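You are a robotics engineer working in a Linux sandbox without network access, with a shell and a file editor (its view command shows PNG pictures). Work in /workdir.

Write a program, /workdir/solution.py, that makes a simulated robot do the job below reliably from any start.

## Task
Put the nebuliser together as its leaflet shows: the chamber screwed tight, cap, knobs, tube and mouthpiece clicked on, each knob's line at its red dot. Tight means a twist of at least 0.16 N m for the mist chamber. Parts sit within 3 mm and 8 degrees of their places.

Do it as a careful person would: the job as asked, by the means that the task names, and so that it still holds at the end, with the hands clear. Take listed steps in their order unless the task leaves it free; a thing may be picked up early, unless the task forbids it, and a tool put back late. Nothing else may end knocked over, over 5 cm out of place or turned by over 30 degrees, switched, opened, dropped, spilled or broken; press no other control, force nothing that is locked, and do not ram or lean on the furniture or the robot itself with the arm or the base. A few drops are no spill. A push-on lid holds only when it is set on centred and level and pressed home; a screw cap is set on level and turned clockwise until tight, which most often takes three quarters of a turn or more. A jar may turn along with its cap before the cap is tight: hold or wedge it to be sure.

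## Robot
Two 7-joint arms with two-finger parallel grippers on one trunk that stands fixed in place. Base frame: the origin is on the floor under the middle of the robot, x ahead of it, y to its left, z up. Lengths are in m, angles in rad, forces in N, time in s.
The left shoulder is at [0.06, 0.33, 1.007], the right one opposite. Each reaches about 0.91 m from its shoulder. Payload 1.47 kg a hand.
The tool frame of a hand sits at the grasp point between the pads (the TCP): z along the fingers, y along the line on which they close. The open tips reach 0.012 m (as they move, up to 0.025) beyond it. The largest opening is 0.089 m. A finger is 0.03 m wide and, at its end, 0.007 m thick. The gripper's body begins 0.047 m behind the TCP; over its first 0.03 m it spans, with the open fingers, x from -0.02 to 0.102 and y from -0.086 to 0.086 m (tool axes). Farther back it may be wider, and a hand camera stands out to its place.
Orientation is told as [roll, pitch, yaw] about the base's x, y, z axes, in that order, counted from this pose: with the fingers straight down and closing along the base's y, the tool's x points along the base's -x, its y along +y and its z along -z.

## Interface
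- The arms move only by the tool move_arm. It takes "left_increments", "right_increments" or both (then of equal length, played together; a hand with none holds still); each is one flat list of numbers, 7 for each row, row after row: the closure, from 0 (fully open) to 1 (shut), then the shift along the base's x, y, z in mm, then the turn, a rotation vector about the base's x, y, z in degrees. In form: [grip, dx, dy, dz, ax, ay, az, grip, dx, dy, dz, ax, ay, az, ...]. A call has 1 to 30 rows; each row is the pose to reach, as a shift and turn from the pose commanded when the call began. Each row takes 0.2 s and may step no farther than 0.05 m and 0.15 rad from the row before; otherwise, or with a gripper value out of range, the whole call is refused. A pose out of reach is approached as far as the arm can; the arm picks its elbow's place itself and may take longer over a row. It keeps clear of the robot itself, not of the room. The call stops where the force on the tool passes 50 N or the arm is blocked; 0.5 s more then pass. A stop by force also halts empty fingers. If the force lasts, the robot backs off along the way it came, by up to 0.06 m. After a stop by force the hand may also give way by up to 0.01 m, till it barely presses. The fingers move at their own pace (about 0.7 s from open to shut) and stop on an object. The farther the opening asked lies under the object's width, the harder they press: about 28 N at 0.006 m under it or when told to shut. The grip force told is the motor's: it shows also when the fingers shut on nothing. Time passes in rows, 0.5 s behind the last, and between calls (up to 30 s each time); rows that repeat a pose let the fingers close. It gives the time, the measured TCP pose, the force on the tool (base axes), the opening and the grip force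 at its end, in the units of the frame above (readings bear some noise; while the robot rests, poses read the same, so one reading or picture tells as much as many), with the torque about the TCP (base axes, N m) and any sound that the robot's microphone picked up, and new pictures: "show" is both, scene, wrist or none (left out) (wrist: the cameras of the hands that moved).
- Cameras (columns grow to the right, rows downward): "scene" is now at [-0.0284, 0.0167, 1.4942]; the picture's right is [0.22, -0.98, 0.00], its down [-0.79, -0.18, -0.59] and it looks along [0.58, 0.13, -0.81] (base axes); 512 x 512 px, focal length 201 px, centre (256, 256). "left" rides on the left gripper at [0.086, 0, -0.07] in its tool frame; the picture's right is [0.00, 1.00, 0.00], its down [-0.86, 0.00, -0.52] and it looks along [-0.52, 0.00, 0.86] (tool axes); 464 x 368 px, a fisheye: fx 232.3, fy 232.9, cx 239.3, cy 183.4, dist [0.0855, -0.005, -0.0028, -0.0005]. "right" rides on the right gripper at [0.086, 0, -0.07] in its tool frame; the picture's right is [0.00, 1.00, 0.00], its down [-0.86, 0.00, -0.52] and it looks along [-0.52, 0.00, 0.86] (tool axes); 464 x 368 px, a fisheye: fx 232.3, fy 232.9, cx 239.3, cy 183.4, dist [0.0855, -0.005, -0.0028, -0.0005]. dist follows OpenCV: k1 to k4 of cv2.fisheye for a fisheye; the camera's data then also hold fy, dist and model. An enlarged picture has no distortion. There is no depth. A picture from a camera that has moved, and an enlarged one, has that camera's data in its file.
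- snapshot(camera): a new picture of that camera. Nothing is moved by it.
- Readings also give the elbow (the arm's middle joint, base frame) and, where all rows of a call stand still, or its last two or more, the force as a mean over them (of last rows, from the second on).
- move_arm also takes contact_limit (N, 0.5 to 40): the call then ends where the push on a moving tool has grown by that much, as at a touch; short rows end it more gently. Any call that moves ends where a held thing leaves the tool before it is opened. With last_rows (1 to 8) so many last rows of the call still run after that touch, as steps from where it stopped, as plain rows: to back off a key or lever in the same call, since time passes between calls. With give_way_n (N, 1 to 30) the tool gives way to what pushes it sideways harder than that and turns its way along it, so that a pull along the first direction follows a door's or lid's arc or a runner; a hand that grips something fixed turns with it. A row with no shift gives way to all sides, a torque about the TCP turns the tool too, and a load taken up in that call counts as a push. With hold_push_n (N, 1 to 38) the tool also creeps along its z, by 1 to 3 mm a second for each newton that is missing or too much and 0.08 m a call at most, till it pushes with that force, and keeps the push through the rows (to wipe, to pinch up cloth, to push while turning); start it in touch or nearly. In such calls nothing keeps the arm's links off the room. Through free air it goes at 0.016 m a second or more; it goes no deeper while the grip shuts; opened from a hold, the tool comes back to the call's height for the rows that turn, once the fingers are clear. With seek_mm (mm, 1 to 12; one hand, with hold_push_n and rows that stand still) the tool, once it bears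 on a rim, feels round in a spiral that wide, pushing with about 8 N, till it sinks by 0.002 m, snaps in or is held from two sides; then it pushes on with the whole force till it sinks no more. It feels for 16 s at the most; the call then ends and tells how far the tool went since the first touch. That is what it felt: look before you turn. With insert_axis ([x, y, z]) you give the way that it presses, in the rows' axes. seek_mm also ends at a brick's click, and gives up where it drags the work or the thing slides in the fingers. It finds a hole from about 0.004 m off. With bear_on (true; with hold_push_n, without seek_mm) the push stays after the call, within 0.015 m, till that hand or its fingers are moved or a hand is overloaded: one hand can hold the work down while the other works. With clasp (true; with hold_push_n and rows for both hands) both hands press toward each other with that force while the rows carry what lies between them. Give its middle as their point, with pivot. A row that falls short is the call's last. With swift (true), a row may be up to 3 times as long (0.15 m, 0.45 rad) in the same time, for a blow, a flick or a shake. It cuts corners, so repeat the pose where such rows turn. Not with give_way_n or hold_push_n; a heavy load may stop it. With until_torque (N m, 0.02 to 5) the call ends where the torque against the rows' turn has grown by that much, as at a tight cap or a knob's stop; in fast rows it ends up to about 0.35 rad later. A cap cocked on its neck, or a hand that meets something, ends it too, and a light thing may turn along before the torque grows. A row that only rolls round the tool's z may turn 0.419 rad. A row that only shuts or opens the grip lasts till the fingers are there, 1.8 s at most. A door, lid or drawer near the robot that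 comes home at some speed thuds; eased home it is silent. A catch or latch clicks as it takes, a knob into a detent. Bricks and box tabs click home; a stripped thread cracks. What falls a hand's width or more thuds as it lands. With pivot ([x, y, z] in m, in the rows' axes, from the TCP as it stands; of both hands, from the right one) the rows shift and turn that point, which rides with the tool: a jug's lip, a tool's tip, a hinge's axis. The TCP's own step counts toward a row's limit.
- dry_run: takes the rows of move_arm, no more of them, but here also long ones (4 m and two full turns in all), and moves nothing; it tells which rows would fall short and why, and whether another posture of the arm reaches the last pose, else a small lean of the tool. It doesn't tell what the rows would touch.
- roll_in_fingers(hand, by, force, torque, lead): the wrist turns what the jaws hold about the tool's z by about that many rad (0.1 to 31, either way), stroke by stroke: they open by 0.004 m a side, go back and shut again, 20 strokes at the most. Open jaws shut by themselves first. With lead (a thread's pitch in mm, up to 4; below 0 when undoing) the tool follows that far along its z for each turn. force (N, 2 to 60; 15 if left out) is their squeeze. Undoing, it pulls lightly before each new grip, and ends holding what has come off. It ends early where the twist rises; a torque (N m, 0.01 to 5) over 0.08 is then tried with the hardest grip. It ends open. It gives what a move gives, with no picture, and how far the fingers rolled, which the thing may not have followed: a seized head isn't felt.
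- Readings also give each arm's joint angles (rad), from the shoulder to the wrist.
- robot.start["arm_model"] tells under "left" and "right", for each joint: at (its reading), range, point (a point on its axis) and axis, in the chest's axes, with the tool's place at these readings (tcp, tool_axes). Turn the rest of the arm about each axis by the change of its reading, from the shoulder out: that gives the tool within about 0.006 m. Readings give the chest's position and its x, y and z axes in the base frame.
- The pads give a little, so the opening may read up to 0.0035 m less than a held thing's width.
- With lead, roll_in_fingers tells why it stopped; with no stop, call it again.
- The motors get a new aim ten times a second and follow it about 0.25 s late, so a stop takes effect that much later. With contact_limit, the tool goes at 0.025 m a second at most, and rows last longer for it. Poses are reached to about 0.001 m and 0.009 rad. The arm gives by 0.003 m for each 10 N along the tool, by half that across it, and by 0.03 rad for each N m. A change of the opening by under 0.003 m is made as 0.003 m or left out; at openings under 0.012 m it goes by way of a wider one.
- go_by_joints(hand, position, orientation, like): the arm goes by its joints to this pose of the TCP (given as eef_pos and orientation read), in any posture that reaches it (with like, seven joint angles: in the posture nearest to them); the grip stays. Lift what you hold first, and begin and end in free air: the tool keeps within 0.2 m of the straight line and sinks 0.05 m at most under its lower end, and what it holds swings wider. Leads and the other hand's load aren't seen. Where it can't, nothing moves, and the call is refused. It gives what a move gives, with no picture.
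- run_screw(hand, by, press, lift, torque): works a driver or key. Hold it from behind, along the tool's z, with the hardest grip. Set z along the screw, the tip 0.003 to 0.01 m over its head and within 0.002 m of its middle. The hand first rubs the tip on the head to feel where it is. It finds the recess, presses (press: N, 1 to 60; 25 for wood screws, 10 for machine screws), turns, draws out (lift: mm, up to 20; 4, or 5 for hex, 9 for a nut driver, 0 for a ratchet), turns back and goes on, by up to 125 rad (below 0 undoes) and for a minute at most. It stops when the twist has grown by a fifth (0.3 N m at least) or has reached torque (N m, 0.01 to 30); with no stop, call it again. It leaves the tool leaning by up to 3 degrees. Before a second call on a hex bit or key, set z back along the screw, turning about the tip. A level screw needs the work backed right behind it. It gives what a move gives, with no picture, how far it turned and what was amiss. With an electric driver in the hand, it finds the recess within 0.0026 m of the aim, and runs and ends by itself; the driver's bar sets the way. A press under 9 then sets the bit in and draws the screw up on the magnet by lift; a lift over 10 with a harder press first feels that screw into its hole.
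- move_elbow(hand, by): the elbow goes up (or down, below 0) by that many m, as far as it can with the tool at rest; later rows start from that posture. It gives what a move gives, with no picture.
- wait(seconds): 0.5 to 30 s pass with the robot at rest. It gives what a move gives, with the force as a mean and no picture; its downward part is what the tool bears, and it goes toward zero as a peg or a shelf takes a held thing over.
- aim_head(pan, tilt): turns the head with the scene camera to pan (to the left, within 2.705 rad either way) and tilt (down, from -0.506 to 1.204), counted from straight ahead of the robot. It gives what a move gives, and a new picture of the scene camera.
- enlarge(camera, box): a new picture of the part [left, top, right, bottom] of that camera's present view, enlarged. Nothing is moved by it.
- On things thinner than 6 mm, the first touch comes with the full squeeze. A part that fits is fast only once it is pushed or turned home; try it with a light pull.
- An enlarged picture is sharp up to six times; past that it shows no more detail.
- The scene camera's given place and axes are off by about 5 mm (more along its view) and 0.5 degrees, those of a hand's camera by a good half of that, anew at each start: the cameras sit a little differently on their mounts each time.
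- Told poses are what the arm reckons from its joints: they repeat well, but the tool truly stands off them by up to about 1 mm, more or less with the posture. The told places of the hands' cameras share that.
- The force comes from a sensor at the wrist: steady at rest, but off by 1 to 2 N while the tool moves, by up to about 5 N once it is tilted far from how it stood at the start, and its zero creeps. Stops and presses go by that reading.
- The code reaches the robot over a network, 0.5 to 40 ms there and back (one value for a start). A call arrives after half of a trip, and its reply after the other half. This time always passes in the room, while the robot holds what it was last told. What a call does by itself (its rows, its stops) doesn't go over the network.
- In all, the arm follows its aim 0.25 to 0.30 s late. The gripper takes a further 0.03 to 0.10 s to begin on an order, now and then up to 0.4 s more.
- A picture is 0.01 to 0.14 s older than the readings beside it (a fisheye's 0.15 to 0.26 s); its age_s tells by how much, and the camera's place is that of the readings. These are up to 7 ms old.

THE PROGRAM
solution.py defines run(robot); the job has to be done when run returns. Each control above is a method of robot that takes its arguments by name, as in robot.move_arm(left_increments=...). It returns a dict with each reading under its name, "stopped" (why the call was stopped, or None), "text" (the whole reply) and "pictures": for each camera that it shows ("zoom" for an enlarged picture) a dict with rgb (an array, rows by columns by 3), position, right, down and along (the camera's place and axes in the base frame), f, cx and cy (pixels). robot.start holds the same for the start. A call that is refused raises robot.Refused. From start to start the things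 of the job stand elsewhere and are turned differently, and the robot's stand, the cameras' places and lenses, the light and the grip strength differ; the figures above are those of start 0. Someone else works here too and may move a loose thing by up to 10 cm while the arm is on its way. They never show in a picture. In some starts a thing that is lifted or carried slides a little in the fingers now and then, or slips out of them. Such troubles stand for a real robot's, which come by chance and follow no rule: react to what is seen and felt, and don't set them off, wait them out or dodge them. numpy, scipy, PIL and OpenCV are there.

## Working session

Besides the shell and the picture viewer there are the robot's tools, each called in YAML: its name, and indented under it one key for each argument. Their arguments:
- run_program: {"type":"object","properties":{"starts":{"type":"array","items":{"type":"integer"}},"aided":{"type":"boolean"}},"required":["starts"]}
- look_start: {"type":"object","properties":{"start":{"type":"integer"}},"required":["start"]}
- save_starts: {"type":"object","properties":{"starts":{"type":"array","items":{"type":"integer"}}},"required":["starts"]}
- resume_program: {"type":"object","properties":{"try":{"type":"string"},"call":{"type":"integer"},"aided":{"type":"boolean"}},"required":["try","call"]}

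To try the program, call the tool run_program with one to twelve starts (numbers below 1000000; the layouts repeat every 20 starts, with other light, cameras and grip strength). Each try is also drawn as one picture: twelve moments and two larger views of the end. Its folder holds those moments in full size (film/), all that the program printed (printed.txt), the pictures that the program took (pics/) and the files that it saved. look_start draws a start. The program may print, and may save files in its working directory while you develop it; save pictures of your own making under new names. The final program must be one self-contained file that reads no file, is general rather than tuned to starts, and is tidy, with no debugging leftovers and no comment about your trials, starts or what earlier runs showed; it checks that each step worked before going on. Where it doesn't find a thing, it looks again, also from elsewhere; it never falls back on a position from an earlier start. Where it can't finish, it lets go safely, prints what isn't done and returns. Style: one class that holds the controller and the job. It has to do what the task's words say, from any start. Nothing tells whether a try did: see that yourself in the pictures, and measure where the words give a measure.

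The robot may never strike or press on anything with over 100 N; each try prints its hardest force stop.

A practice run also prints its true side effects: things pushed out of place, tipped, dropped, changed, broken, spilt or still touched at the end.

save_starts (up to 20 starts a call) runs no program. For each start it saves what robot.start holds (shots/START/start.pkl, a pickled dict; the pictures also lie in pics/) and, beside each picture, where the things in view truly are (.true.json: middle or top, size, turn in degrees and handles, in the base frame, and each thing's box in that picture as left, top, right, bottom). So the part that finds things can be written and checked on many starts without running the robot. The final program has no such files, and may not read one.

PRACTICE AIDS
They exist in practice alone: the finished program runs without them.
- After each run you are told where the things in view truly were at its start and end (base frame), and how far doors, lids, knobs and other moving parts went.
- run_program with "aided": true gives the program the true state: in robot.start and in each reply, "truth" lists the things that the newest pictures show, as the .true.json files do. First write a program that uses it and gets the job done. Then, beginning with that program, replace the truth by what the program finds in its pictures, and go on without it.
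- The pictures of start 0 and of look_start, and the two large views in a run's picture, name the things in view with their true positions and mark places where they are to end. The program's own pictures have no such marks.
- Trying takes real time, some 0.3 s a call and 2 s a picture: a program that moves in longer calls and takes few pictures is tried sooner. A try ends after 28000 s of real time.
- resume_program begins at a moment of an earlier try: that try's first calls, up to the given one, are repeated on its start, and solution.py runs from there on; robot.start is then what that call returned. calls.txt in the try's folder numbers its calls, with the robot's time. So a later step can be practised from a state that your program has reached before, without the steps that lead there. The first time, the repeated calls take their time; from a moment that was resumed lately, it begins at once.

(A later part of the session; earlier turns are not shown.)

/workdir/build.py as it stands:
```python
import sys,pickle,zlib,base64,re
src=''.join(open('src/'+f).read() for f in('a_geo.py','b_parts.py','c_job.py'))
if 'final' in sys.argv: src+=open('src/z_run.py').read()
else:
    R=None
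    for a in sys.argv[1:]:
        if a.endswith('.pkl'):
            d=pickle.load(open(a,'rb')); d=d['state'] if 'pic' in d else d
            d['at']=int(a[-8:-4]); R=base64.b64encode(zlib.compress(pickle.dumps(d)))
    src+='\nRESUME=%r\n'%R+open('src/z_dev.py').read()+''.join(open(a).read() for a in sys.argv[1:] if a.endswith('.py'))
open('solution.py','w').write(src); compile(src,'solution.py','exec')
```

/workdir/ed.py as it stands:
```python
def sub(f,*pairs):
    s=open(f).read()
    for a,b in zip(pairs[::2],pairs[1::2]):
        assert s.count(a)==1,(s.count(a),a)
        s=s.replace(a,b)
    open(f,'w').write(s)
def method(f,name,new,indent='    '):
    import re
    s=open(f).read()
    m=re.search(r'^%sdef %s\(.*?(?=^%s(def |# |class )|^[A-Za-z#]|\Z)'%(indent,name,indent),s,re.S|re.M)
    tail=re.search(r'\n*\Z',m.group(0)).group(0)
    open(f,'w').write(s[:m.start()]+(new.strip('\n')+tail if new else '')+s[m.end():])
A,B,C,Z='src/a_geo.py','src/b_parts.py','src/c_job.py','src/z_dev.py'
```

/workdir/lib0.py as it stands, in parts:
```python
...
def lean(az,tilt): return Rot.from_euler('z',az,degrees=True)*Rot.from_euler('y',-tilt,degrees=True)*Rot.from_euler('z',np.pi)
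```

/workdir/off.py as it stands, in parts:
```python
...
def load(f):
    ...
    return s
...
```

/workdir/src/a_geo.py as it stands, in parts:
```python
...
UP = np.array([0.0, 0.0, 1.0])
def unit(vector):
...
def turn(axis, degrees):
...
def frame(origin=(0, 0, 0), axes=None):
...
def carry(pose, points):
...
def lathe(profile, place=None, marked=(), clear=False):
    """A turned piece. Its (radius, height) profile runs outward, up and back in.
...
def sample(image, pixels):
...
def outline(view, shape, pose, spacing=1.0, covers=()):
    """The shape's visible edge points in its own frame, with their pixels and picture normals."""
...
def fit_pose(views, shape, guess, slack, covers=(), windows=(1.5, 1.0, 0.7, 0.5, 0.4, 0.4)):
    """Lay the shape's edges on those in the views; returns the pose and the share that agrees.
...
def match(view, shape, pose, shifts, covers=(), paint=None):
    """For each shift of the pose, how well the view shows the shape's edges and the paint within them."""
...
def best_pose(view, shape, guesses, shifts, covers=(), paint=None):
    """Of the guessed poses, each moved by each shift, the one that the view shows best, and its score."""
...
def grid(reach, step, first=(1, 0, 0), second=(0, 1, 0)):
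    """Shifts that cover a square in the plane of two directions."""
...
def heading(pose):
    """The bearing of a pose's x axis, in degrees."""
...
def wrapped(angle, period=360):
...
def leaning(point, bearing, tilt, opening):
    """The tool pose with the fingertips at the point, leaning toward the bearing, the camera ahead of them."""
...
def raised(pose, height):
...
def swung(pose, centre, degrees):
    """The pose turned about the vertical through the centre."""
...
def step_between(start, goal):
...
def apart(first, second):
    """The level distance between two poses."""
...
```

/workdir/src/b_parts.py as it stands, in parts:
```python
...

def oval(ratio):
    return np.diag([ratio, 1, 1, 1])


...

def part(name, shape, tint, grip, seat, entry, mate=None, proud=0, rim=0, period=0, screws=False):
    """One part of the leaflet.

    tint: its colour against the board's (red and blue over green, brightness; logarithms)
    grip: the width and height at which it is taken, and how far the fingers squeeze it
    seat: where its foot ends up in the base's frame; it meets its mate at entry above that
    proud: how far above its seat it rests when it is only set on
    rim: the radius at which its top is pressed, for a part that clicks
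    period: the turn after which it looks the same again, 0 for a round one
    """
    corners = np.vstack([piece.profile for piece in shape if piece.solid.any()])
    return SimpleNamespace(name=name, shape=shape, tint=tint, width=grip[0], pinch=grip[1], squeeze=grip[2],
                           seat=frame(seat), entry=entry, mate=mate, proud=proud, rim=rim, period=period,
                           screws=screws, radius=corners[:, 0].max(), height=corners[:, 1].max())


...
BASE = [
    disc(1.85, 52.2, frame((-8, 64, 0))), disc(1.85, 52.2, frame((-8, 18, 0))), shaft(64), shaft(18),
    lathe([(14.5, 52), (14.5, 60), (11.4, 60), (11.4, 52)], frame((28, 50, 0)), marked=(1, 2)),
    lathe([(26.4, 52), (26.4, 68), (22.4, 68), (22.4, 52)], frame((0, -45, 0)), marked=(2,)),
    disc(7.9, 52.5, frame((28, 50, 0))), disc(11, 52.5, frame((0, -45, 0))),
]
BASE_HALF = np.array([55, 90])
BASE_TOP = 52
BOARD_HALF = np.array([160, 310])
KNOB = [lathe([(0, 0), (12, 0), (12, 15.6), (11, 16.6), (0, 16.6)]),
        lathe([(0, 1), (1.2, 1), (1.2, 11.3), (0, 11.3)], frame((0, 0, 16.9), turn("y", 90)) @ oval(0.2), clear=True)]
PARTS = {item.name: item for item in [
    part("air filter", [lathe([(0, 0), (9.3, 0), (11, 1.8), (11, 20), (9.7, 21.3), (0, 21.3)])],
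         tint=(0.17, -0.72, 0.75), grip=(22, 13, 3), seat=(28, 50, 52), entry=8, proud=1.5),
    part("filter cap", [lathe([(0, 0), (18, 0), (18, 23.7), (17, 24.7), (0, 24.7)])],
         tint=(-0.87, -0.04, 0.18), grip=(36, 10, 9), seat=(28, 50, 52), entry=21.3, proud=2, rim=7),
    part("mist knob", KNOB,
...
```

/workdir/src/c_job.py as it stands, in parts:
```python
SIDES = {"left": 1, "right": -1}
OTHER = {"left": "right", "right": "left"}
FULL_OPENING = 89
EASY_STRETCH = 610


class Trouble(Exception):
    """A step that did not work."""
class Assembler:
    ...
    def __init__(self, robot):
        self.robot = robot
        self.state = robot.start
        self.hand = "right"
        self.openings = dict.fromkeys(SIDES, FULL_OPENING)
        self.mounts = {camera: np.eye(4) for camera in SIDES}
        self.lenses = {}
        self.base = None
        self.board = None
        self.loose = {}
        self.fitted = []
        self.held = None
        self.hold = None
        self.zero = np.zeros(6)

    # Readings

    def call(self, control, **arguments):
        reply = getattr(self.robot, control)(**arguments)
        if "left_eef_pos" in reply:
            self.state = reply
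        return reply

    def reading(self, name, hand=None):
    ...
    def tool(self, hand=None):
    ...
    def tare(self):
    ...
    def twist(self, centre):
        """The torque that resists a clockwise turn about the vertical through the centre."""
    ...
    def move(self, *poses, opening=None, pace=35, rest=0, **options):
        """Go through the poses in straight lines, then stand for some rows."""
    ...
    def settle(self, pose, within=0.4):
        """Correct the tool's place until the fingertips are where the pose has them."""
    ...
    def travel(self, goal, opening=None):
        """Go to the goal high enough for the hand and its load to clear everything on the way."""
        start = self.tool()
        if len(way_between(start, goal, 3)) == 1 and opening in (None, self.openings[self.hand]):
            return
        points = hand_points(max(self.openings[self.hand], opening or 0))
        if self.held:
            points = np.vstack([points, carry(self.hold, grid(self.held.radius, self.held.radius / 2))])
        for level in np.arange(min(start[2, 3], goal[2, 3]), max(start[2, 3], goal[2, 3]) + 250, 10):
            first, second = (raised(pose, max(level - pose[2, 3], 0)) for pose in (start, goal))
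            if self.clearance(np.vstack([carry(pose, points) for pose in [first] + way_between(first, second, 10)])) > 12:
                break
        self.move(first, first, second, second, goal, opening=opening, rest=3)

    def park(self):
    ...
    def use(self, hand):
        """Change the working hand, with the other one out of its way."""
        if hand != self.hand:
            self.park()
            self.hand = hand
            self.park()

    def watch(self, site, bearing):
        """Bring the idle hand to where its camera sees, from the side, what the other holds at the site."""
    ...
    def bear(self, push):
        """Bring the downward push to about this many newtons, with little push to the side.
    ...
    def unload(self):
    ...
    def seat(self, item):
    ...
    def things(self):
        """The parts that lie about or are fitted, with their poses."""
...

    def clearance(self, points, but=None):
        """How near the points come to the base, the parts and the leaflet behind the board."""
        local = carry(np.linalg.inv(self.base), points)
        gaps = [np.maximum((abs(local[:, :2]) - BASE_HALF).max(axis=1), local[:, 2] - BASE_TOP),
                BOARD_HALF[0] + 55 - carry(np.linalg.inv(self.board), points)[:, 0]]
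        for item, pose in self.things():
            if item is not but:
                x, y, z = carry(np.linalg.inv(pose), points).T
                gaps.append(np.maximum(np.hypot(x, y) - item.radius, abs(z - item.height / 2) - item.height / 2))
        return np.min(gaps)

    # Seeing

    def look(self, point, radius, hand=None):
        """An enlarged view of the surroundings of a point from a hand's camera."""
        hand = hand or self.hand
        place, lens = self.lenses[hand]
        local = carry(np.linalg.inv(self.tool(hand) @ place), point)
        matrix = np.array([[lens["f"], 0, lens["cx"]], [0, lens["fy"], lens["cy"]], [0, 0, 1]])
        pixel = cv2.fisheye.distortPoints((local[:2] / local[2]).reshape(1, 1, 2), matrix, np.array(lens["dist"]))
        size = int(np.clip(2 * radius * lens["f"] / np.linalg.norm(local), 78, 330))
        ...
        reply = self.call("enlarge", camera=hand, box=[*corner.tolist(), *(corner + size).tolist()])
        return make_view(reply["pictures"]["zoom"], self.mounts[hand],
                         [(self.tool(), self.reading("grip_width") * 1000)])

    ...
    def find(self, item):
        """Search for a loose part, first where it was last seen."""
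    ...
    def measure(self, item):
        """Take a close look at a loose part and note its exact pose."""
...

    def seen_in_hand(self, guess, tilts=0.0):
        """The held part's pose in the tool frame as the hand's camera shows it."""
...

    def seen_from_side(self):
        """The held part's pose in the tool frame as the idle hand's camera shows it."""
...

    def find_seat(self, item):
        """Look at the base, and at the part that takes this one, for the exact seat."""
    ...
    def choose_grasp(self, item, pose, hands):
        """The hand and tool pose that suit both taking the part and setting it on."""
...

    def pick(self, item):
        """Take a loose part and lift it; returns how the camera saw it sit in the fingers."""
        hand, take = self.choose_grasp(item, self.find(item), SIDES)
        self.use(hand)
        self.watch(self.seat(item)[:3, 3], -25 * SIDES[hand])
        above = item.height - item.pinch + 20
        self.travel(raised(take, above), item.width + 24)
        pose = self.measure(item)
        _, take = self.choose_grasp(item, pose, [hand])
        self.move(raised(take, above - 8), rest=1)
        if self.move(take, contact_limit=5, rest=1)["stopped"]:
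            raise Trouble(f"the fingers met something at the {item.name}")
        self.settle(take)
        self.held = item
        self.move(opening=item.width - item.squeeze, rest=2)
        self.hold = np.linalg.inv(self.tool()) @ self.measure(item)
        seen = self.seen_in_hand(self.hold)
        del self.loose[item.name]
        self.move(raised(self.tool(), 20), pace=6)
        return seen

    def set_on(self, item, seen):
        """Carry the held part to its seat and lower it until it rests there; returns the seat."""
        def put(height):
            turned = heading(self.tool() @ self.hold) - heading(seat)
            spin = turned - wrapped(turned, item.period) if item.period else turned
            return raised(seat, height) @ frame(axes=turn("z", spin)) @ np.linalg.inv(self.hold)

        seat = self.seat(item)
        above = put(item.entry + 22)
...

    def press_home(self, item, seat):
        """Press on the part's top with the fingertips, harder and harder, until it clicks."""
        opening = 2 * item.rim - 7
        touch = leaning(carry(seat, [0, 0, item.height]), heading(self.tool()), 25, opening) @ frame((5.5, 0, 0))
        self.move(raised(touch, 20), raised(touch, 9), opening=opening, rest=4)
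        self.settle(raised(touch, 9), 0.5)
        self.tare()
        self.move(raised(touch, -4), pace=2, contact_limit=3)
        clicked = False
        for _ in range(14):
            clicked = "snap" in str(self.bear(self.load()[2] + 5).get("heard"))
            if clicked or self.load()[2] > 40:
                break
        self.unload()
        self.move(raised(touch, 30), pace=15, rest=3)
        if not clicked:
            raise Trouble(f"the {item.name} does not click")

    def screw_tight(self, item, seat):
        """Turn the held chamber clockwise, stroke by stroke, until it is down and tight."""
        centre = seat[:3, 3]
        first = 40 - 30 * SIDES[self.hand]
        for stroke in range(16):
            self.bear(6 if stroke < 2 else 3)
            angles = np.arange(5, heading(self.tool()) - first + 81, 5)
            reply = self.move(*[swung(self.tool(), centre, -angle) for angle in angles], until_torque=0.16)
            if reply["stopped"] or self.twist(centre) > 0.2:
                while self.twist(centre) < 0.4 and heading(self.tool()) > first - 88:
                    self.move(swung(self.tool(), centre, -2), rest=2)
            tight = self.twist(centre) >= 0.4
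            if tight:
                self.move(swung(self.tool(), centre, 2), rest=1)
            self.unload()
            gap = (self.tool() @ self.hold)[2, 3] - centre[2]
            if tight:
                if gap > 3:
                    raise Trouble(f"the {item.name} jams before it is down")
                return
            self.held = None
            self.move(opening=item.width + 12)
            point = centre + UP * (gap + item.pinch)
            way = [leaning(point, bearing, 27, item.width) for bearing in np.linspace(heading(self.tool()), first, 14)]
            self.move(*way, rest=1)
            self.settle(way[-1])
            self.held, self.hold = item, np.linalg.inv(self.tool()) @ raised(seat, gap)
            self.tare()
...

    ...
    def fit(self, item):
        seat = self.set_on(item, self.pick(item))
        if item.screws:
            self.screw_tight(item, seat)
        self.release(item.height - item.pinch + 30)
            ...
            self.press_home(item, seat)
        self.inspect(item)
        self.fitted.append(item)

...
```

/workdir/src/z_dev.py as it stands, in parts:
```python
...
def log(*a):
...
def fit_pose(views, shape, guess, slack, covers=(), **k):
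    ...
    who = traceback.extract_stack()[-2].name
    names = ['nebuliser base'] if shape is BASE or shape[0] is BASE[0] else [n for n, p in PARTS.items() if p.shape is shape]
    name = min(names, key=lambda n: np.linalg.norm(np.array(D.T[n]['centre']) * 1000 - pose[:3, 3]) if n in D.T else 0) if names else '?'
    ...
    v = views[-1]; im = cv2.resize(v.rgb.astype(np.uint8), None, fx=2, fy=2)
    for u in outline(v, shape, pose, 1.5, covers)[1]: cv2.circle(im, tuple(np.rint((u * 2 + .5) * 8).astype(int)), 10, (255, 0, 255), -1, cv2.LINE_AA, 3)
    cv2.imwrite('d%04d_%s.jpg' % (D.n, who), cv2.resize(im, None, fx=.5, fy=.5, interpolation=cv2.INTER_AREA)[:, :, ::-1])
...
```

View /workdir/m.png

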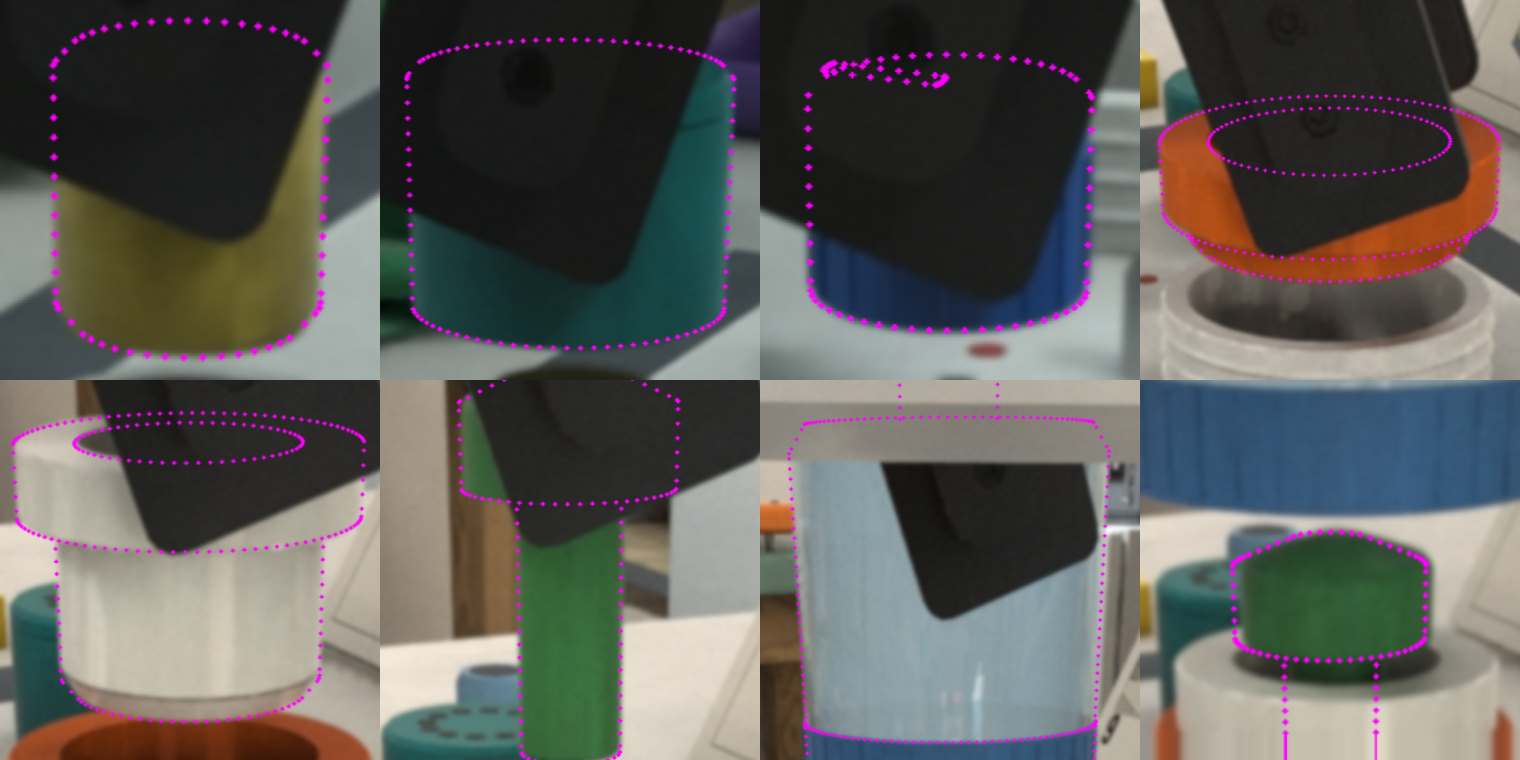

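```bash
cd /workdir && python3 - <<'E'
from ed import *
sub(B,'KNOB = [lathe([(0, 0), (12, 0), (12, 15.6), (11, 16.6), (0, 16.6)]),','FILTER = [(0, 0), (9.3, 0), (11, 1.8), (11, 20), (9.7, 21.3), (0, 21.3)]\nKNOB = [lathe([(0, 0), (12, 0), (12, 15.6), (11, 16.6), (0, 16.6)], marked=(3,)),',
'[lathe([(0, 0), (9.3, 0), (11, 1.8), (11, 20), (9.7, 21.3), (0, 21.3)])],','[lathe(FILTER, marked=(4,))], gripped=[lathe(FILTER, oval(1.03, 0.9), marked=(4,))],',
'(17, 24.7), (0, 24.7)])]','(17, 24.7), (0, 24.7)], marked=(3,))]',
'''def oval(ratio):
    return np.diag([ratio, 1, 1, 1])''','''def oval(along, across=1.0):
    return np.diag([along, across, 1, 1])''',
'period=0, screws=False):','period=0, screws=False, gripped=None):',
'''    period: the turn''','''    gripped: its shape between fingers that close along y, for a soft part
    period: the turn''',
'screws=screws, radius=','screws=screws, gripped=gripped or shape,\n                           radius=')
open(A,'a').write('''

def tipped(pose, pivot, rotation):
    """The pose turned by the rotation vector about the pivot."""
    return frame(pivot, Rotation.from_rotvec(rotation).as_matrix()) @ frame(-pivot) @ pose
''')
E
cat > r2.py <<'E'
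from off import *
import json,sys
V=json.load(open('views.json'))
def own_fit(view,item,tool,pose):
    slack=np.zeros((6,4)); slack[:3,:3]=tool[:3,:3]*[1,.5,1]; slack[3:,3]=.05*bool(item.period)*pose[:3,2]
    return fit_pose([view],item.gripped,pose,slack,windows=(1.0,.7,.5,.4,.4))
def est(own,side,item,tool,pose):
    pivot=carry(pose,[0,0,item.pinch+4]); shifts=grid(12,.5,tool[:3,0],tool[:3,2]); n=49
    tilts=np.linspace(-.45,.45,19)
    guesses=[tipped(pose,pivot,a*tool[:3,1]) for a in tilts]
    near,far=(np.array([match(v,item.gripped,g,shifts) for g in guesses]) for v in(own,side))
    loose=np.array([cv2.dilate(f.reshape(n,n),np.ones((13,13))).ravel() for f in far])
    total=near+loose-.01*np.linalg.norm(shifts,axis=1)-.3*abs(tilts)[:,None]
    i,j=np.unravel_index(total.argmax(),total.shape)
    null=total[9][np.linalg.norm(shifts,axis=1)<1.1].max()
    g=frame(shifts[j])@guesses[i]
    p,_=best_pose(side,item.gripped,[g],grid(3,.5,tool[:3,0],tool[:3,2]))
    slack=np.zeros((6,3)); slack[:3,:2],slack[3:,2]=tool[:3,[0,2]],.03*tool[:3,1]
    p,sh=fit_pose([side],item.gripped,p,slack,windows=(.8,.6,.5,.4))
    g2=tipped(g,carry(g,[0,0,item.height*.7]),step_between(g,p)[3:])
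    q,sh2=own_fit(own,item,tool,g2)
    return g,p,q,(near[i,j],loose[i,j],total[i,j]-null,sh,sh2)
rng=np.random.default_rng(0)
for n,fs in V.items():
    P=PARTS[n]; rows=[]
    for f in fs:
        a=load(f)
        if 'side' not in a.who: continue
        b=load(f[:-8]+'%04d.pkl'%(int(f[-8:-4])+1)); tool=a.tool(); hold=a.hold.copy()
        if n=='air filter': hold[1,3]=0
        pose=tool@hold
        if not P.period: pose=pose@frame(axes=turn('z',heading(tool)-heading(pose)))
        R=turn('z',heading(tool))
        def err(p): s=step_between(pose,p); return np.r_[(s[:3]@R)[[0,2]],np.degrees(s[3:]@R[:,1])].round(1)
        t=time.time(); g,p,q,sc=est(b.view,a.view,P,tool,pose)
        w=frame(tool[:3,:3]@(rng.uniform(-5,5,3)*[1,0,1]))@tipped(pose,carry(pose,[0,0,P.pinch+4]),rng.uniform(-.3,.3)*tool[:3,1])
        g1,p1,q1,sc1=est(b.view,a.view,P,tool,w)
        print('%-8s'%n[-8:],f[14:-4],np.array(sc),'side',err(p),'fin',err(q),'| wrong',err(w),'fin',err(q1),round(sc1[2],2),flush=True)
print(time.time()-t)
E
python3 r2.py | sed 's/  */ /g'
```

```text
r filter 0/v0040 [0.37 0.51 0.02 0.79 0.73] side [ 0.6 -0.4 -0.5] fin [-1.2 -2.7 -0.5] | wrong [-5.2 5.5 16.6] fin [ 3.4 3.5 -1.8] 0.35
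r filter 1/v0062 [0.54 0.37 0.08 0.71 0.71] side [ 3.5 1. -4.4] fin [ 1.6 0.1 -4.4] | wrong [ 5.6 0.6 -7.9] fin [ 1. -0.4 -3.3] 0.37
r filter 10/v0059 [0.61 0.17 0.3 0.56 0.79] side [ 0.6 -13.4 -0.2] fin [ 3.2 -13.7 -0.2] | wrong [-1.8 0.7 17.1] fin [ 1. -12. 2.1] 0.36
r filter 2/v0040 [0.5 0.43 0.07 0.62 0.84] side [ 1.1 -1.1 -0.4] fin [-1. -3.2 -0.4] | wrong [ 0.9 -0.1 11.1] fin [-1.1 -2.8 0.5] 0.3
r filter 4/v0044 [0.52 0.46 0.05 0.64 0.82] side [ 0.7 -7.9 -0.7] fin [-1. -4.3 -0.7] | wrong [1.5 3.4 2.7] fin [ 2.9 2.3 -4.6] 0.16
r filter 6/v0040 [0.5 0.38 0.03 0.79 0.53] side [-0.9 1.4 -3.9] fin [ 2.4 2.2 -3.9] | wrong [-1.9 -3.6 -5.1] fin [-2.1 -7.5 -1.8] 0.23
r filter 7/v0044 [0.46 0.51 0.06 0.74 0.93] side [ 0.6 -0.6 -0.5] fin [-1.3 -3.3 -0.5] | wrong [ 8.1 -3.2 -16.5] fin [ 1.3 0.2 -2.7] 0.48
r filter 9/v0041 [0.52 0.46 0.05 0.78 0.75] side [-1. -0.9 0.4] fin [-1.4 -2.6 0.4] | wrong [ 1.3 -1.1 3.8] fin [-1.6 -2.9 0.8] 0.34
lter cap 0/v0062 [0.69 0.45 0. 0.93 0.87] side [0.4 0.3 0.1] fin [0.1 0.4 0.1] | wrong [-4.9 -1.4 6.5] fin [0.1 0.5 0.2] 0.43
lter cap 1/v0092 [0.67 0.35 0. 0.84 0.87] side [ 3.2 1.1 -0.1] fin [ 0.3 0.4 -0.1] | wrong [ 0.6 -3.9 4.9] fin [0.4 1.6 2.1] 0.46
lter cap 2/v0067 [0.69 0.42 0. 0.92 0.93] side [ 1. -0.9 -0.2] fin [-0.4 0.2 -0.2] | wrong [-0.3 -0.5 5.6] fin [-0.4 0.2 -0.3] 0.36
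lter cap 3/v0082 [0.61 0.37 0. 0.86 0.9 ] side [ 1.6 1.6 -0.2] fin [ 0.3 0.6 -0.2] | wrong [-1.2 2. -4.2] fin [-0.4 1.4 1.9] 0.55
lter cap 7/v0065 [0.66 0.41 0. 0.86 0.92] side [ 0.7 -0.1 0.2] fin [-0. 0. 0.2] | wrong [-4.6 -4.3 9. ] fin [-0.1 0.1 0.4] 0.27
ist knob 0/v0094 [0.59 0.33 0. 1. 0.91] side [0.1 0.6 0.3] fin [0.2 0.8 0.3] | wrong [ 0.9 3. 12. ] fin [0.8 2.5 0.6] 0.51
ist knob 1/v0145 [0.62 0.2 0. 0.81 0.92] side [ 3. 0.8 -0.3] fin [ 0.7 0.3 -0.3] | wrong [-4. 2.7 15.4] fin [0.6 0.3 0.3] 0.4
ist knob 3/v0122 [0.62 0.2 0. 0.92 0.9 ] side [ 1.4 1.4 -0.2] fin [ 0.7 0.8 -0.2] | wrong [-1.8 3.5 -2.8] fin [ 0.7 0.8 -0.2] 0.54
ist knob 7/v0104 [0.58 0.31 0. 0.9 0.92] side [ 0.7 -0.4 0.6] fin [-0.1 0.4 0.6] | wrong [ -0.3 2.5 -15.2] fin [-0. 0.4 0. ] 0.63
mer knob 0/v0132 [0.5 0.23 0.02 0.97 0.93] side [-0. 0.8 -0.2] fin [ 0.3 1.7 -0.2] | wrong [ 1.7 -1.3 -14.7] fin [ 0.1 1.2 -0.3] 0.34
mer knob 1/v0178 [0.51 0.15 0.01 1. 0.92] side [ 2.6 1.2 -0.2] fin [ 0.2 1.2 -0.2] | wrong [-1. -0.2 2.6] fin [ 0.3 1.2 -0.4] 0.02
mer knob 7/v0137 [0.52 0.25 0.03 0.84 0.95] side [ 1. 0.1 -0.1] fin [ 0.4 1.5 -0.1] | wrong [ 2.4 -3.8 1.4] fin [0.5 2.2 0.7] 0.51
der ring 0/v0171 [0.72 0.53 0. 0.73 0.92] side [ 1.8 0.6 -0.2] fin [ 0.6 1.1 -0.2] | wrong [ 4.7 0.8 -9.8] fin [0.2 0.8 1.3] 0.59
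cine cup 0/v0202 [0.7 0.52 0. 0.87 0.93] side [2.5 0.4 0.5] fin [ 0.1 -0.4 0.5] | wrong [ 7.4 -1.3 -14.9] fin [ 0.3 -0.3 0.2] 0.7
n baffle 0/v0223 [0.48 0.5 0. 0.93 0.78] side [2. 0.5 0.1] fin [-0.7 -1.2 0.1] | wrong [ 6.7 -4.1 -16.1] fin [-0.8 -1.1 0.3] 0.43
 chamber 0/v0252 [0.53 0.59 0. 0.78 0.74] side [2.4 0.4 0.2] fin [-0.4 -0.5 0.2] | wrong [ 7.6 -4.7 -15.7] fin [0.3 0.2 0.3] 0.42
3.2973053455352783
```

```bash
cd /workdir && python3 - <<'E'
from ed import *
sub(C,"""self.mounts[hand],
                         [(self.tool(), self.reading("grip_width") * 1000)])""","""self.mounts[hand], self.tool(), self.reading("grip_width") * 1000)""")
E
cat > x1.py <<'E'
def experiment(s):
    def gap(): return round((s.tool() @ s.hold)[2, 3] - s.seat(s.held)[2, 3], 1)
    t0 = s.tool()
    for mode in ('spiral', 'seek'):
      for off in ((0, 0), (1, 0.6), (-1.7, 0), (0, -2.2)):
        t = frame((*off, 0)) @ t0
        s.move(raised(s.tool(), t0[2, 3] - s.tool()[2, 3] + 8), raised(t, 8), raised(t, 4), pace=6, rest=2); s.settle(raised(t, 4)); s.tare()
        s.move(raised(t, -12), pace=2, contact_limit=3); g0 = gap(); p0 = s.tool()[:2, 3] - t0[:2, 3]
        if mode == 'spiral':
            s.bear(4); g1 = gap(); t = s.tool()
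            s.move(*[frame(turn('z', 45 * k) @ [0.6 + 0.09 * k, 0, 0]) @ t for k in range(20)], t, rest=2)
        else:
            g1 = None; r = s.move(rest=2, hold_push_n=6, seek_mm=2.5, insert_axis=[0, 0, -1])
        print(mode, off, p0, g0, g1, gap(), s.load()[:3], s.tool()[:2, 3] - t0[:2, 3], s.state['t'], s.T[s.held.name]['tilt'])
        s.unload()
E
python3 build.py runs/012_start2/v0068.pkl x1.py
```

```text
(no output)
```

resume_program:
  try: "012_start2"
  call: 71
  aided: true

```text
start 2: the program ran to its end; ended at 220 s after 53 calls; force stops 0; side effects: neb hood is still touched; picture: runs/013_start2/film.png
truly, at the start (base frame, m): nebuliser base middle [0.69, 0.02, 0.785], turned -90.0 degrees; cup holder ring middle [0.595, 0.17, 0.758], turned -90.0 degrees; medicine cup middle [0.595, 0.255, 0.766], turned -90.0 degrees; green baffle middle [0.68, 0.17, 0.773], turned -90.0 degrees; air filter middle [0.68, -0.13, 0.761], turned -90.0 degrees; mist chamber middle [0.7, 0.255, 0.791], turned -90.0 degrees; ribbed tube middle [0.765, 0.175, 0.782], turned -90.0 degrees; mouthpiece middle [0.76, -0.13, 0.775], turned -90.0 degrees; filter cap middle [0.68, -0.2, 0.763], turned -90.0 degrees; mist knob middle [0.6, -0.13, 0.759], turned -90.0 degrees; timer knob middle [0.6, -0.2, 0.759], turned -90.0 degrees; plaster pack middle [0.565, 0.42, 0.748], turned -87.0 degrees; nebuliser parts board middle [0.68, 0.02, 0.751], turned -90.0 degrees
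truly, at the end (base frame, m): nebuliser base middle [0.69, 0.02, 0.785], turned -90.0 degrees; cup holder ring middle [0.595, 0.17, 0.758], turned -90.0 degrees; medicine cup middle [0.595, 0.255, 0.766], turned -90.0 degrees; green baffle middle [0.68, 0.17, 0.773], turned -90.0 degrees; mist chamber middle [0.7, 0.255, 0.791], turned -90.0 degrees; ribbed tube middle [0.765, 0.175, 0.782], turned -90.0 degrees; mouthpiece middle [0.76, -0.13, 0.775], turned -90.0 degrees; filter cap middle [0.719, 0.071, 0.82], turned -87.0 degrees; nebuliser parts board middle [0.68, 0.02, 0.751], turned -90.0 degrees; gauze pack middle [0.64, 0.415, 0.748], turned -94.0 degrees; plaster pack middle [0.565, 0.42, 0.748], turned -87.0 degrees; ointment pack middle [0.715, 0.42, 0.748], turned -88.0 degrees; nebuliser leaflet middle [0.962, 0.127, 0.873], turned -88.0 degrees; wipe pack middle [0.79, 0.415, 0.748], turned -92.0 degrees; green t-shirt middle [0.964, -0.289, 0.777], its own corners (two of the hem, then the upper outer ends) [[0.884, -0.289, 0.742], [0.958, -0.278, 0.741], [1.013, -0.383, 0.741], [0.91, -0.207, 0.741]], the middle of its top edge [1.048, -0.303, 0.745], 19% lying open
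spiral (0, 0) [ 0.1 -0.6] 7.9 4.7 4.0 [ 0.3 -0.3  0. ] [-1.4 -0.1] 129.8 0
spiral (1, 0.6) [1.3 0.8] 8.0 7.9 7.9 [-0.7  0.2  4.4] [0.3 1.4] 141.0 0
spiral (-1.7, 0) [-1.6 -0.1] 7.9 7.9 4.3 [ 0.7 -0.7  0.1] [-2.6 -0.7] 152.3 0
spiral (0, -2.2) [ 0. -2.] 7.9 7.9 7.9 [-0.2  0.   4. ] [-0.4 -1.8] 162.2 0
seek (0, 0) [ 0.  -0.2] 8.0 None 1.0 [0.1 0.1 1.2] [-1.9 -1.1] 174.9 0
seek (1, 0.6) [1.7 0.7] 7.7 None 2.2 [1.3 0.2 1.2] [ 0.2 -0.1] 196.0 8
seek (-1.7, 0) [-1.4  0. ] 9.4 None 2.2 [0.1 0.8 1.3] [-0.2 -0.3] 207.0 8
seek (0, -2.2) [ 0.  -2.6] 9.6 None 2.0 [0.1 0.6 1.5] [ 0.  -0.2] 218.8 8
END t 220.0 calls 121 fitted 1
```

```bash
cd /workdir; python3 build.py runs/012_start0/v0253.pkl x1.py
```

```text
(no output)
```

resume_program:
  try: "012_start0"
  call: 258
  aided: true

```text
start 0: the program ran to its end; ended at 472 s after 42 calls; force stops 0; side effects: neb chamber is still touched; picture: runs/014_start0/film.png
truly, at the start (base frame, m): nebuliser base middle [0.679, 0.019, 0.785], turned -90.0 degrees; cup holder ring middle [0.585, 0.169, 0.758], turned -90.0 degrees; medicine cup middle [0.586, 0.254, 0.766], turned -90.0 degrees; green baffle middle [0.67, 0.169, 0.773], turned -90.0 degrees; air filter middle [0.668, -0.131, 0.761], turned -90.0 degrees; mist chamber middle [0.691, 0.253, 0.791], turned -90.0 degrees; ribbed tube middle [0.755, 0.173, 0.782], turned -90.0 degrees; mouthpiece middle [0.748, -0.132, 0.775], turned -90.0 degrees; filter cap middle [0.668, -0.201, 0.763], turned -90.0 degrees; mist knob middle [0.588, -0.131, 0.759], turned -90.0 degrees; timer knob middle [0.588, -0.201, 0.759], turned -90.0 degrees; plaster pack middle [0.565, 0.42, 0.748], turned -87.0 degrees; folded green t-shirt middle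 [0.661, -0.425, 0.771], turned -89.0 degrees; folded green t-shirt middle [0.66, -0.434, 0.75], turned -91.0 degrees; nebuliser parts board middle [0.669, 0.019, 0.751], turned -90.0 degrees; gauze pack middle [0.64, 0.415, 0.748], turned -94.0 degrees
truly, at the end (base frame, m): nebuliser base middle [0.677, 0.019, 0.785], turned -93.0 degrees; mist chamber middle [0.675, -0.026, 0.852], turned -91.0 degrees; ribbed tube middle [0.755, 0.173, 0.782], turned -90.0 degrees; mouthpiece middle [0.748, -0.132, 0.775], turned -90.0 degrees; filter cap middle [0.708, 0.067, 0.816], turned -93.0 degrees; mist knob middle [0.655, 0.084, 0.812], turned -93.0 degrees; timer knob middle [0.652, 0.038, 0.812], turned -96.0 degrees; nebuliser parts board middle [0.669, 0.018, 0.751], turned -90.0 degrees; folded green t-shirt middle [0.661, -0.425, 0.771], turned -89.0 degrees; folded green t-shirt middle [0.66, -0.434, 0.75], turned -91.0 degrees; nebuliser leaflet middle [0.996, 0.136, 0.873], turned -89.0 degrees; green t-shirt middle [0.964, -0.289, 0.777], its own corners (two of the hem, then the upper outer ends) [[0.884, -0.289, 0.742], [0.958, -0.278, 0.741], [1.013, -0.383, 0.741], [0.91, -0.207, 0.741]], the middle of its top edge [1.048, -0.303, 0.745], 19% lying open; purple dish middle [0.87, -0.515, 0.751], turned -90.0 degrees
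spiral (0, 0) [0.1 0.2] 15.1 12.1 11.8 [ 1.1 -0.6  0.7] [-0.7  1.2] 392.6 0
spiral (1, 0.6) [0.7 0.7] 16.1 12.7 12.8 [-0.3 -0.1 -0.1] [-0.2  1.1] 402.7 0
spiral (-1.7, 0) [-1.6 -0.5] 15.9 15.9 15.8 [-1.   1.5  5.1] [-1.8  0.7] 412.5 0
spiral (0, -2.2) [-0.2 -2.1] 16.2 16.0 16.0 [-0.5  0.5  4.8] [-0.2 -2.3] 423.6 0
seek (0, 0) [-1.  -0.2] 15.9 None 8.4 [-0.1 -0.5  1.1] [0.  1.1] 435.7 0
seek (1, 0.6) [1.2 0.7] 16.3 None 8.3 [0.4 0.7 0.9] [-1.7  1.4] 445.1 0
seek (-1.7, 0) [-1.7  0.3] 16.2 None 8.3 [ 1.2 -0.5  0.7] [-3.5  1.5] 454.4 0
seek (0, -2.2) [ 0.4 -1.8] 14.4 None 8.2 [ 2.5 -0.9  0.1] [-5.2  1.7] 472.3 0
END t 472.3 calls 295 fitted 7
```

```bash
cd /workdir && python3 - <<'E'
from ed import *
sub(B,'BASE_TOP = 52\n','BASE_TOP = 52\nBASE_POSTS = [((0, -45, 0), 27, 68), ((28, 50, 0), 15, 60), ((-26, 64, 0), 4, 64), ((-26, 18, 0), 4, 64)]\n','grip=(22, 13, 3)','grip=(22, 11, 3)')
sub(C,'''            self.state = reply
        return reply''','''            self.state = reply
        self.clicked = self.clicked or any(sound in str(reply.get("heard")) for sound in ("snap", "click"))
        return reply''','''        self.zero = np.zeros(6)

''','''        self.zero = np.zeros(6)
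        self.clicked = False

''')
method(C,'clearance','''
    def clearance(self, points, but=None):
        """How near the points come to the base, the parts and the leaflet behind the board."""
        local = carry(np.linalg.inv(self.base), points)
        gaps = [np.maximum((abs(local[:, :2]) - BASE_HALF).max(axis=1), local[:, 2] - BASE_TOP),
                BOARD_HALF[0] + 55 - carry(np.linalg.inv(self.board), points)[:, 0]]
        posts = [(self.base @ frame(place), radius, height) for place, radius, height in BASE_POSTS]
        posts += [(pose, item.radius, item.height) for item, pose in self.things() if item is not but]
        for pose, radius, height in posts:
            x, y, z = carry(np.linalg.inv(pose), points).T
            gaps.append(np.maximum(np.hypot(x, y) - radius, abs(z - height / 2) - height / 2))
        return np.min(gaps)
''')
method(C,'seen_from_side','''
    def seen_from_side(self, view, item, guess, reach):
        """The part's pose in a view from the idle hand, which tells its height and its lean well."""
        ray = unit((guess[:3, 3] - view.pose[:3, 3]) * [1, 1, 0])
        covers = self.covers(item) + [(BASE, self.base)]
        pose, _ = best_pose(view, item.shape, [guess], grid(reach, 0.5, np.cross(ray, UP), UP), covers)
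        slack = np.zeros((6, 3))
        slack[:3, 0], slack[:3, 1], slack[3:, 2] = np.cross(ray, UP), UP, 0.03 * self.tool()[:3, 1]
        return fit_pose([view], item.shape, pose, slack, covers, windows=(0.8, 0.6, 0.5, 0.4))

    def check_hold(self):
        """See whether the held part has slid or turned in the fingers, and note how it sits now."""
        item, tool = self.held, self.tool()
        pose = tool @ self.hold
        own, side = self.look_at(item, pose), self.look_at(item, pose, 25, OTHER[self.hand])
        shifts = grid(12, 0.5, turn("z", heading(tool))[:, 0], UP)
        angles = np.linspace(-0.45, 0.45, 19)
        guesses = [tipped(pose, carry(pose, [0, 0, item.pinch + 4]), angle * tool[:3, 1]) for angle in angles]
        leeway = np.ones((7, 15))
        scores = np.array([match(own, item.gripped, guess, shifts)
                           + cv2.dilate(match(side, item.gripped, guess, shifts).reshape(49, 49), leeway).ravel()
                           for guess in guesses])
        distances = np.linalg.norm(shifts, axis=1)
        scores -= 0.01 * distances + 0.3 * abs(angles)[:, None]
        angle, shift = np.unravel_index(scores.argmax(), scores.shape)
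        slid = scores.max() > scores[len(angles) // 2, distances < 1.2].max() + 0.08
        guess = frame(shifts[shift]) @ guesses[angle] if slid else pose
        seen, share = self.seen_from_side(side, item, guess, 4)
        step = step_between(guess, seen)
        if share > 0.5 and (slid or np.linalg.norm(step[3:]) > 0.04 or abs(step[2]) > 2.5):
            guess = raised(tipped(guess, carry(guess, [0, 0, 0.7 * item.height]), step[3:]), step[2])
        self.hold = self.seen_in_hand(own, guess)
''')
method(C,'seen_in_hand','''
    def seen_in_hand(self, view, guess):
        """The held part's pose in the tool frame, given its height and lean."""
        item = self.held
        pose, _ = best_pose(view, item.gripped, [guess], grid(2.5, 0.5))
        pose, share = fit_pose([view], item.gripped, pose, [1, 1, 0, 0, 0, 0.1 * bool(item.period)])
        return np.linalg.inv(self.tool()) @ (pose if share > 0.35 else guess)
''')
method(C,'look_at','''
    def look_at(self, item, pose, margin=15, hand=None):
        return self.look(carry(pose, [0, 0, 0.6 * item.height]), max(item.radius, item.height / 3) + margin, hand)
''')
method(C,'pick','''
    def pick(self, item):
        """Take a loose part and lift it."""
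        hand, take = self.choose_grasp(item, self.find(item), SIDES)
        self.use(hand)
        self.watch(carry(self.seat(item), [0, 0, item.entry]), -25 * SIDES[hand])
        above = item.height - item.pinch + 20
        self.travel(raised(take, above), item.width + 24)
        pose = self.measure(item)
        _, take = self.choose_grasp(item, pose, [hand])
        self.move(raised(take, above - 8), rest=1)
        if self.move(take, contact_limit=5, rest=1)["stopped"]:
            raise Trouble(f"the fingers met something at the {item.name}")
        self.settle(take, 0.6)
        self.grip(item)
        if not item.period:
            pose = swung(pose, pose[:3, 3], heading(take) - heading(pose))
        self.hold = self.seen_in_hand(self.look_at(item, pose), pose)
        del self.loose[item.name]
        self.move(raised(self.tool(), 20), pace=6)

    def grip(self, item):
        for _ in range(3):
            if not self.move(opening=item.width - item.squeeze, rest=2)["stopped"]:
                break
        if self.reading("finger_force") < 1:
            raise Trouble(f"the {item.name} is not in the fingers")
        self.held = item
''')
method(C,'set_on','''
    def gap(self, seat):
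        """How high the held part is above the seat."""
        return (self.tool() @ self.hold)[2, 3] - seat[2, 3]

    def lower(self, seat, goal):
        """Lower the held part toward the tool's goal, easing it over edges; tells whether it got to the seat."""
        self.tare()
        for _ in range(4):
            self.move(raised(self.tool(), goal[2, 3] - self.tool()[2, 3]), pace=2, contact_limit=3)
            stall = self.gap(seat)
            if stall < self.held.proud + 2.5:
                return True
            for push in (4, 7) if self.held.gripped is self.held.shape else ():
                self.bear(push)
                if self.gap(seat) < stall - 1.2:
                    break
            else:
                break
        self.unload()
        return False

    def set_on(self, item):
        """Carry the held part to its seat and lower it until it rests there; returns the seat."""
        def put(height):
            turned = heading(self.tool() @ self.hold) - heading(seat)
            spin = turned - wrapped(turned, item.period) if item.period else turned
            return raised(seat, height) @ frame(axes=turn("z", spin)) @ np.linalg.inv(self.hold)

        seat = self.seat(item)
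        above = put(item.entry + 22)
        self.travel(frame(turn("z", heading(above)) @ [-30 - item.radius, 0, 0]) @ above)
        seat = self.find_seat(item)
        self.move(put(item.entry + 22), put(item.entry + 8), rest=3)
        for aside in ((0, 0), (-1.3, 0), (1.3, 0), (0, 1.3), (0, -1.3)):
            self.check_hold()
            shift = frame(turn("z", heading(self.tool())) @ [*aside, 0])
            self.move(shift @ put(item.entry + 3), rest=1)
            self.settle(shift @ put(item.entry + 3))
            if self.lower(seat, put(-3)):
                return seat
            self.move(raised(self.tool(), item.entry + 8 - self.gap(seat)), pace=6, rest=3)
        raise Trouble(f"the {item.name} does not go on")
''')
method(C,'press_home','''
    def press_home(self, item, seat):
        """Press on the part's top with the fingertips, harder and harder, until it clicks."""
        opening = 2 * item.rim - 7
        touch = leaning(carry(seat, [0, 0, item.height]), heading(self.tool()), 25, opening) @ frame((5.5, 0, 0))
        self.move(raised(touch, 20), raised(touch, 9), opening=opening, rest=4)
        self.settle(raised(touch, 9), 0.8)
        self.tare()
        self.move(raised(touch, -4), pace=2, contact_limit=3)
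        for _ in range(16):
            if self.clicked or self.load()[2] > 41 or self.tool()[2, 3] < touch[2, 3] - 5:
                break
            self.bear(self.load()[2] + 5)
        self.unload()
        self.move(raised(self.tool(), 12), pace=12)
        self.move(raised(touch, 25), opening=item.width + 30, rest=3)
        if not self.clicked:
            raise Trouble(f"the {item.name} does not click")
''')
method(C,'screw_tight','''
    def screw_tight(self, item, seat):
        """Turn the held chamber clockwise, stroke by stroke, until it is tight."""
        centre = seat[:3, 3]
        first = 40 - 30 * SIDES[self.hand]
        for stroke in range(16):
            self.bear(6 if stroke < 2 else 3)
            angles = np.arange(5, heading(self.tool()) - first + 81, 5)
            reply = self.move(*[swung(self.tool(), centre, -angle) for angle in angles], until_torque=0.16)
            if reply["stopped"] or self.twist(centre) > 0.2:
                while self.twist(centre) < TIGHT and heading(self.tool()) > first - 88:
                    self.move(swung(self.tool(), centre, -2 if self.twist(centre) < 0.35 else -1), rest=2)
            if self.twist(centre) >= TIGHT:
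                self.move(swung(self.tool(), centre, 1.8 * self.twist(centre)), rest=1)
                self.unload()
                return
            self.unload()
            self.held = None
            self.move(opening=item.width + 12)
            point = centre + UP * (item.pinch + 3)
            way = [leaning(point, bearing, 27, item.width) for bearing in np.linspace(heading(self.tool()), first, 14)]
            self.move(*way, rest=1)
            self.settle(way[-1], 0.6)
            self.tare()
            self.grip(item)
        raise Trouble(f"the {item.name} does not get tight")
''')
method(C,'inspect','''
    def inspect(self, item, gap):
        """Check from above and from the side that the part sits in its place, at most gap too high."""
        seat = self.seat(item)
        side, clear = self.seen_from_side(self.look_at(item, seat, 25, OTHER[self.hand]), item, seat, 8)
        slack = [1, 1, 0, 0, 0, 0.1 * bool(item.period)]
        pose, share = fit_pose([self.look_at(item, seat)], item.shape, seat, slack, self.covers(item))
        turned = wrapped(heading(pose) - heading(seat))
        if share < 0.3 or apart(pose, seat) > 3 or abs(turned) > 6 or clear > 0.5 and side[2, 3] > seat[2, 3] + gap:
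            raise Trouble(f"the {item.name} does not sit right")
''')
sub(C,"seat = self.set_on(item, self.pick(item))","self.pick(item)\n        self.clicked = False\n        seat = self.set_on(item)","self.inspect(item)\n","self.inspect(item, 3)\n","EASY_STRETCH = 610\n","EASY_STRETCH = 610\nTIGHT = 0.4\n",
'''                        return
        self.park()''','''                        return
            else:
                return
        self.park()''')
sub(Z,"if p.shape is shape]","if p.shape is shape or p.gripped is shape]","for u in outline(v, shape, pose, 1.5, covers)[1]:","for u in [u for u in outline(v, shape, pose, 1.5, covers)[1] if sample(v.open, u[None])[0]]:")
E
cat > sm.py <<'E'
import sys,re,glob
for f in sorted(glob.glob('runs/%s*/log.txt'%sys.argv[1]),key=lambda f:int(re.search(r'start(\d+)',f)[1])):
    L=open(f).read(); out=[]
    for blk in L.split('===== ')[1:]:
        out.append('%s:%d/%d'%(blk.split(' after')[0].split()[-1][:4],blk.count('check_hold/')+len(re.findall(r'fit \d+ seen_in_hand',blk))-1,blk.count('lower/bear'))+('' if 'snap' not in blk else '@'+re.findall(r"L \[(.*?)\].*snap",blk)[0].split()[2].split('.')[0])+('!' if 'TROUBLE' in blk else ''))
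    print(f.split('/')[1][4:],' '.join(out))
E
python3 build.py
```

```text
(no output)
```

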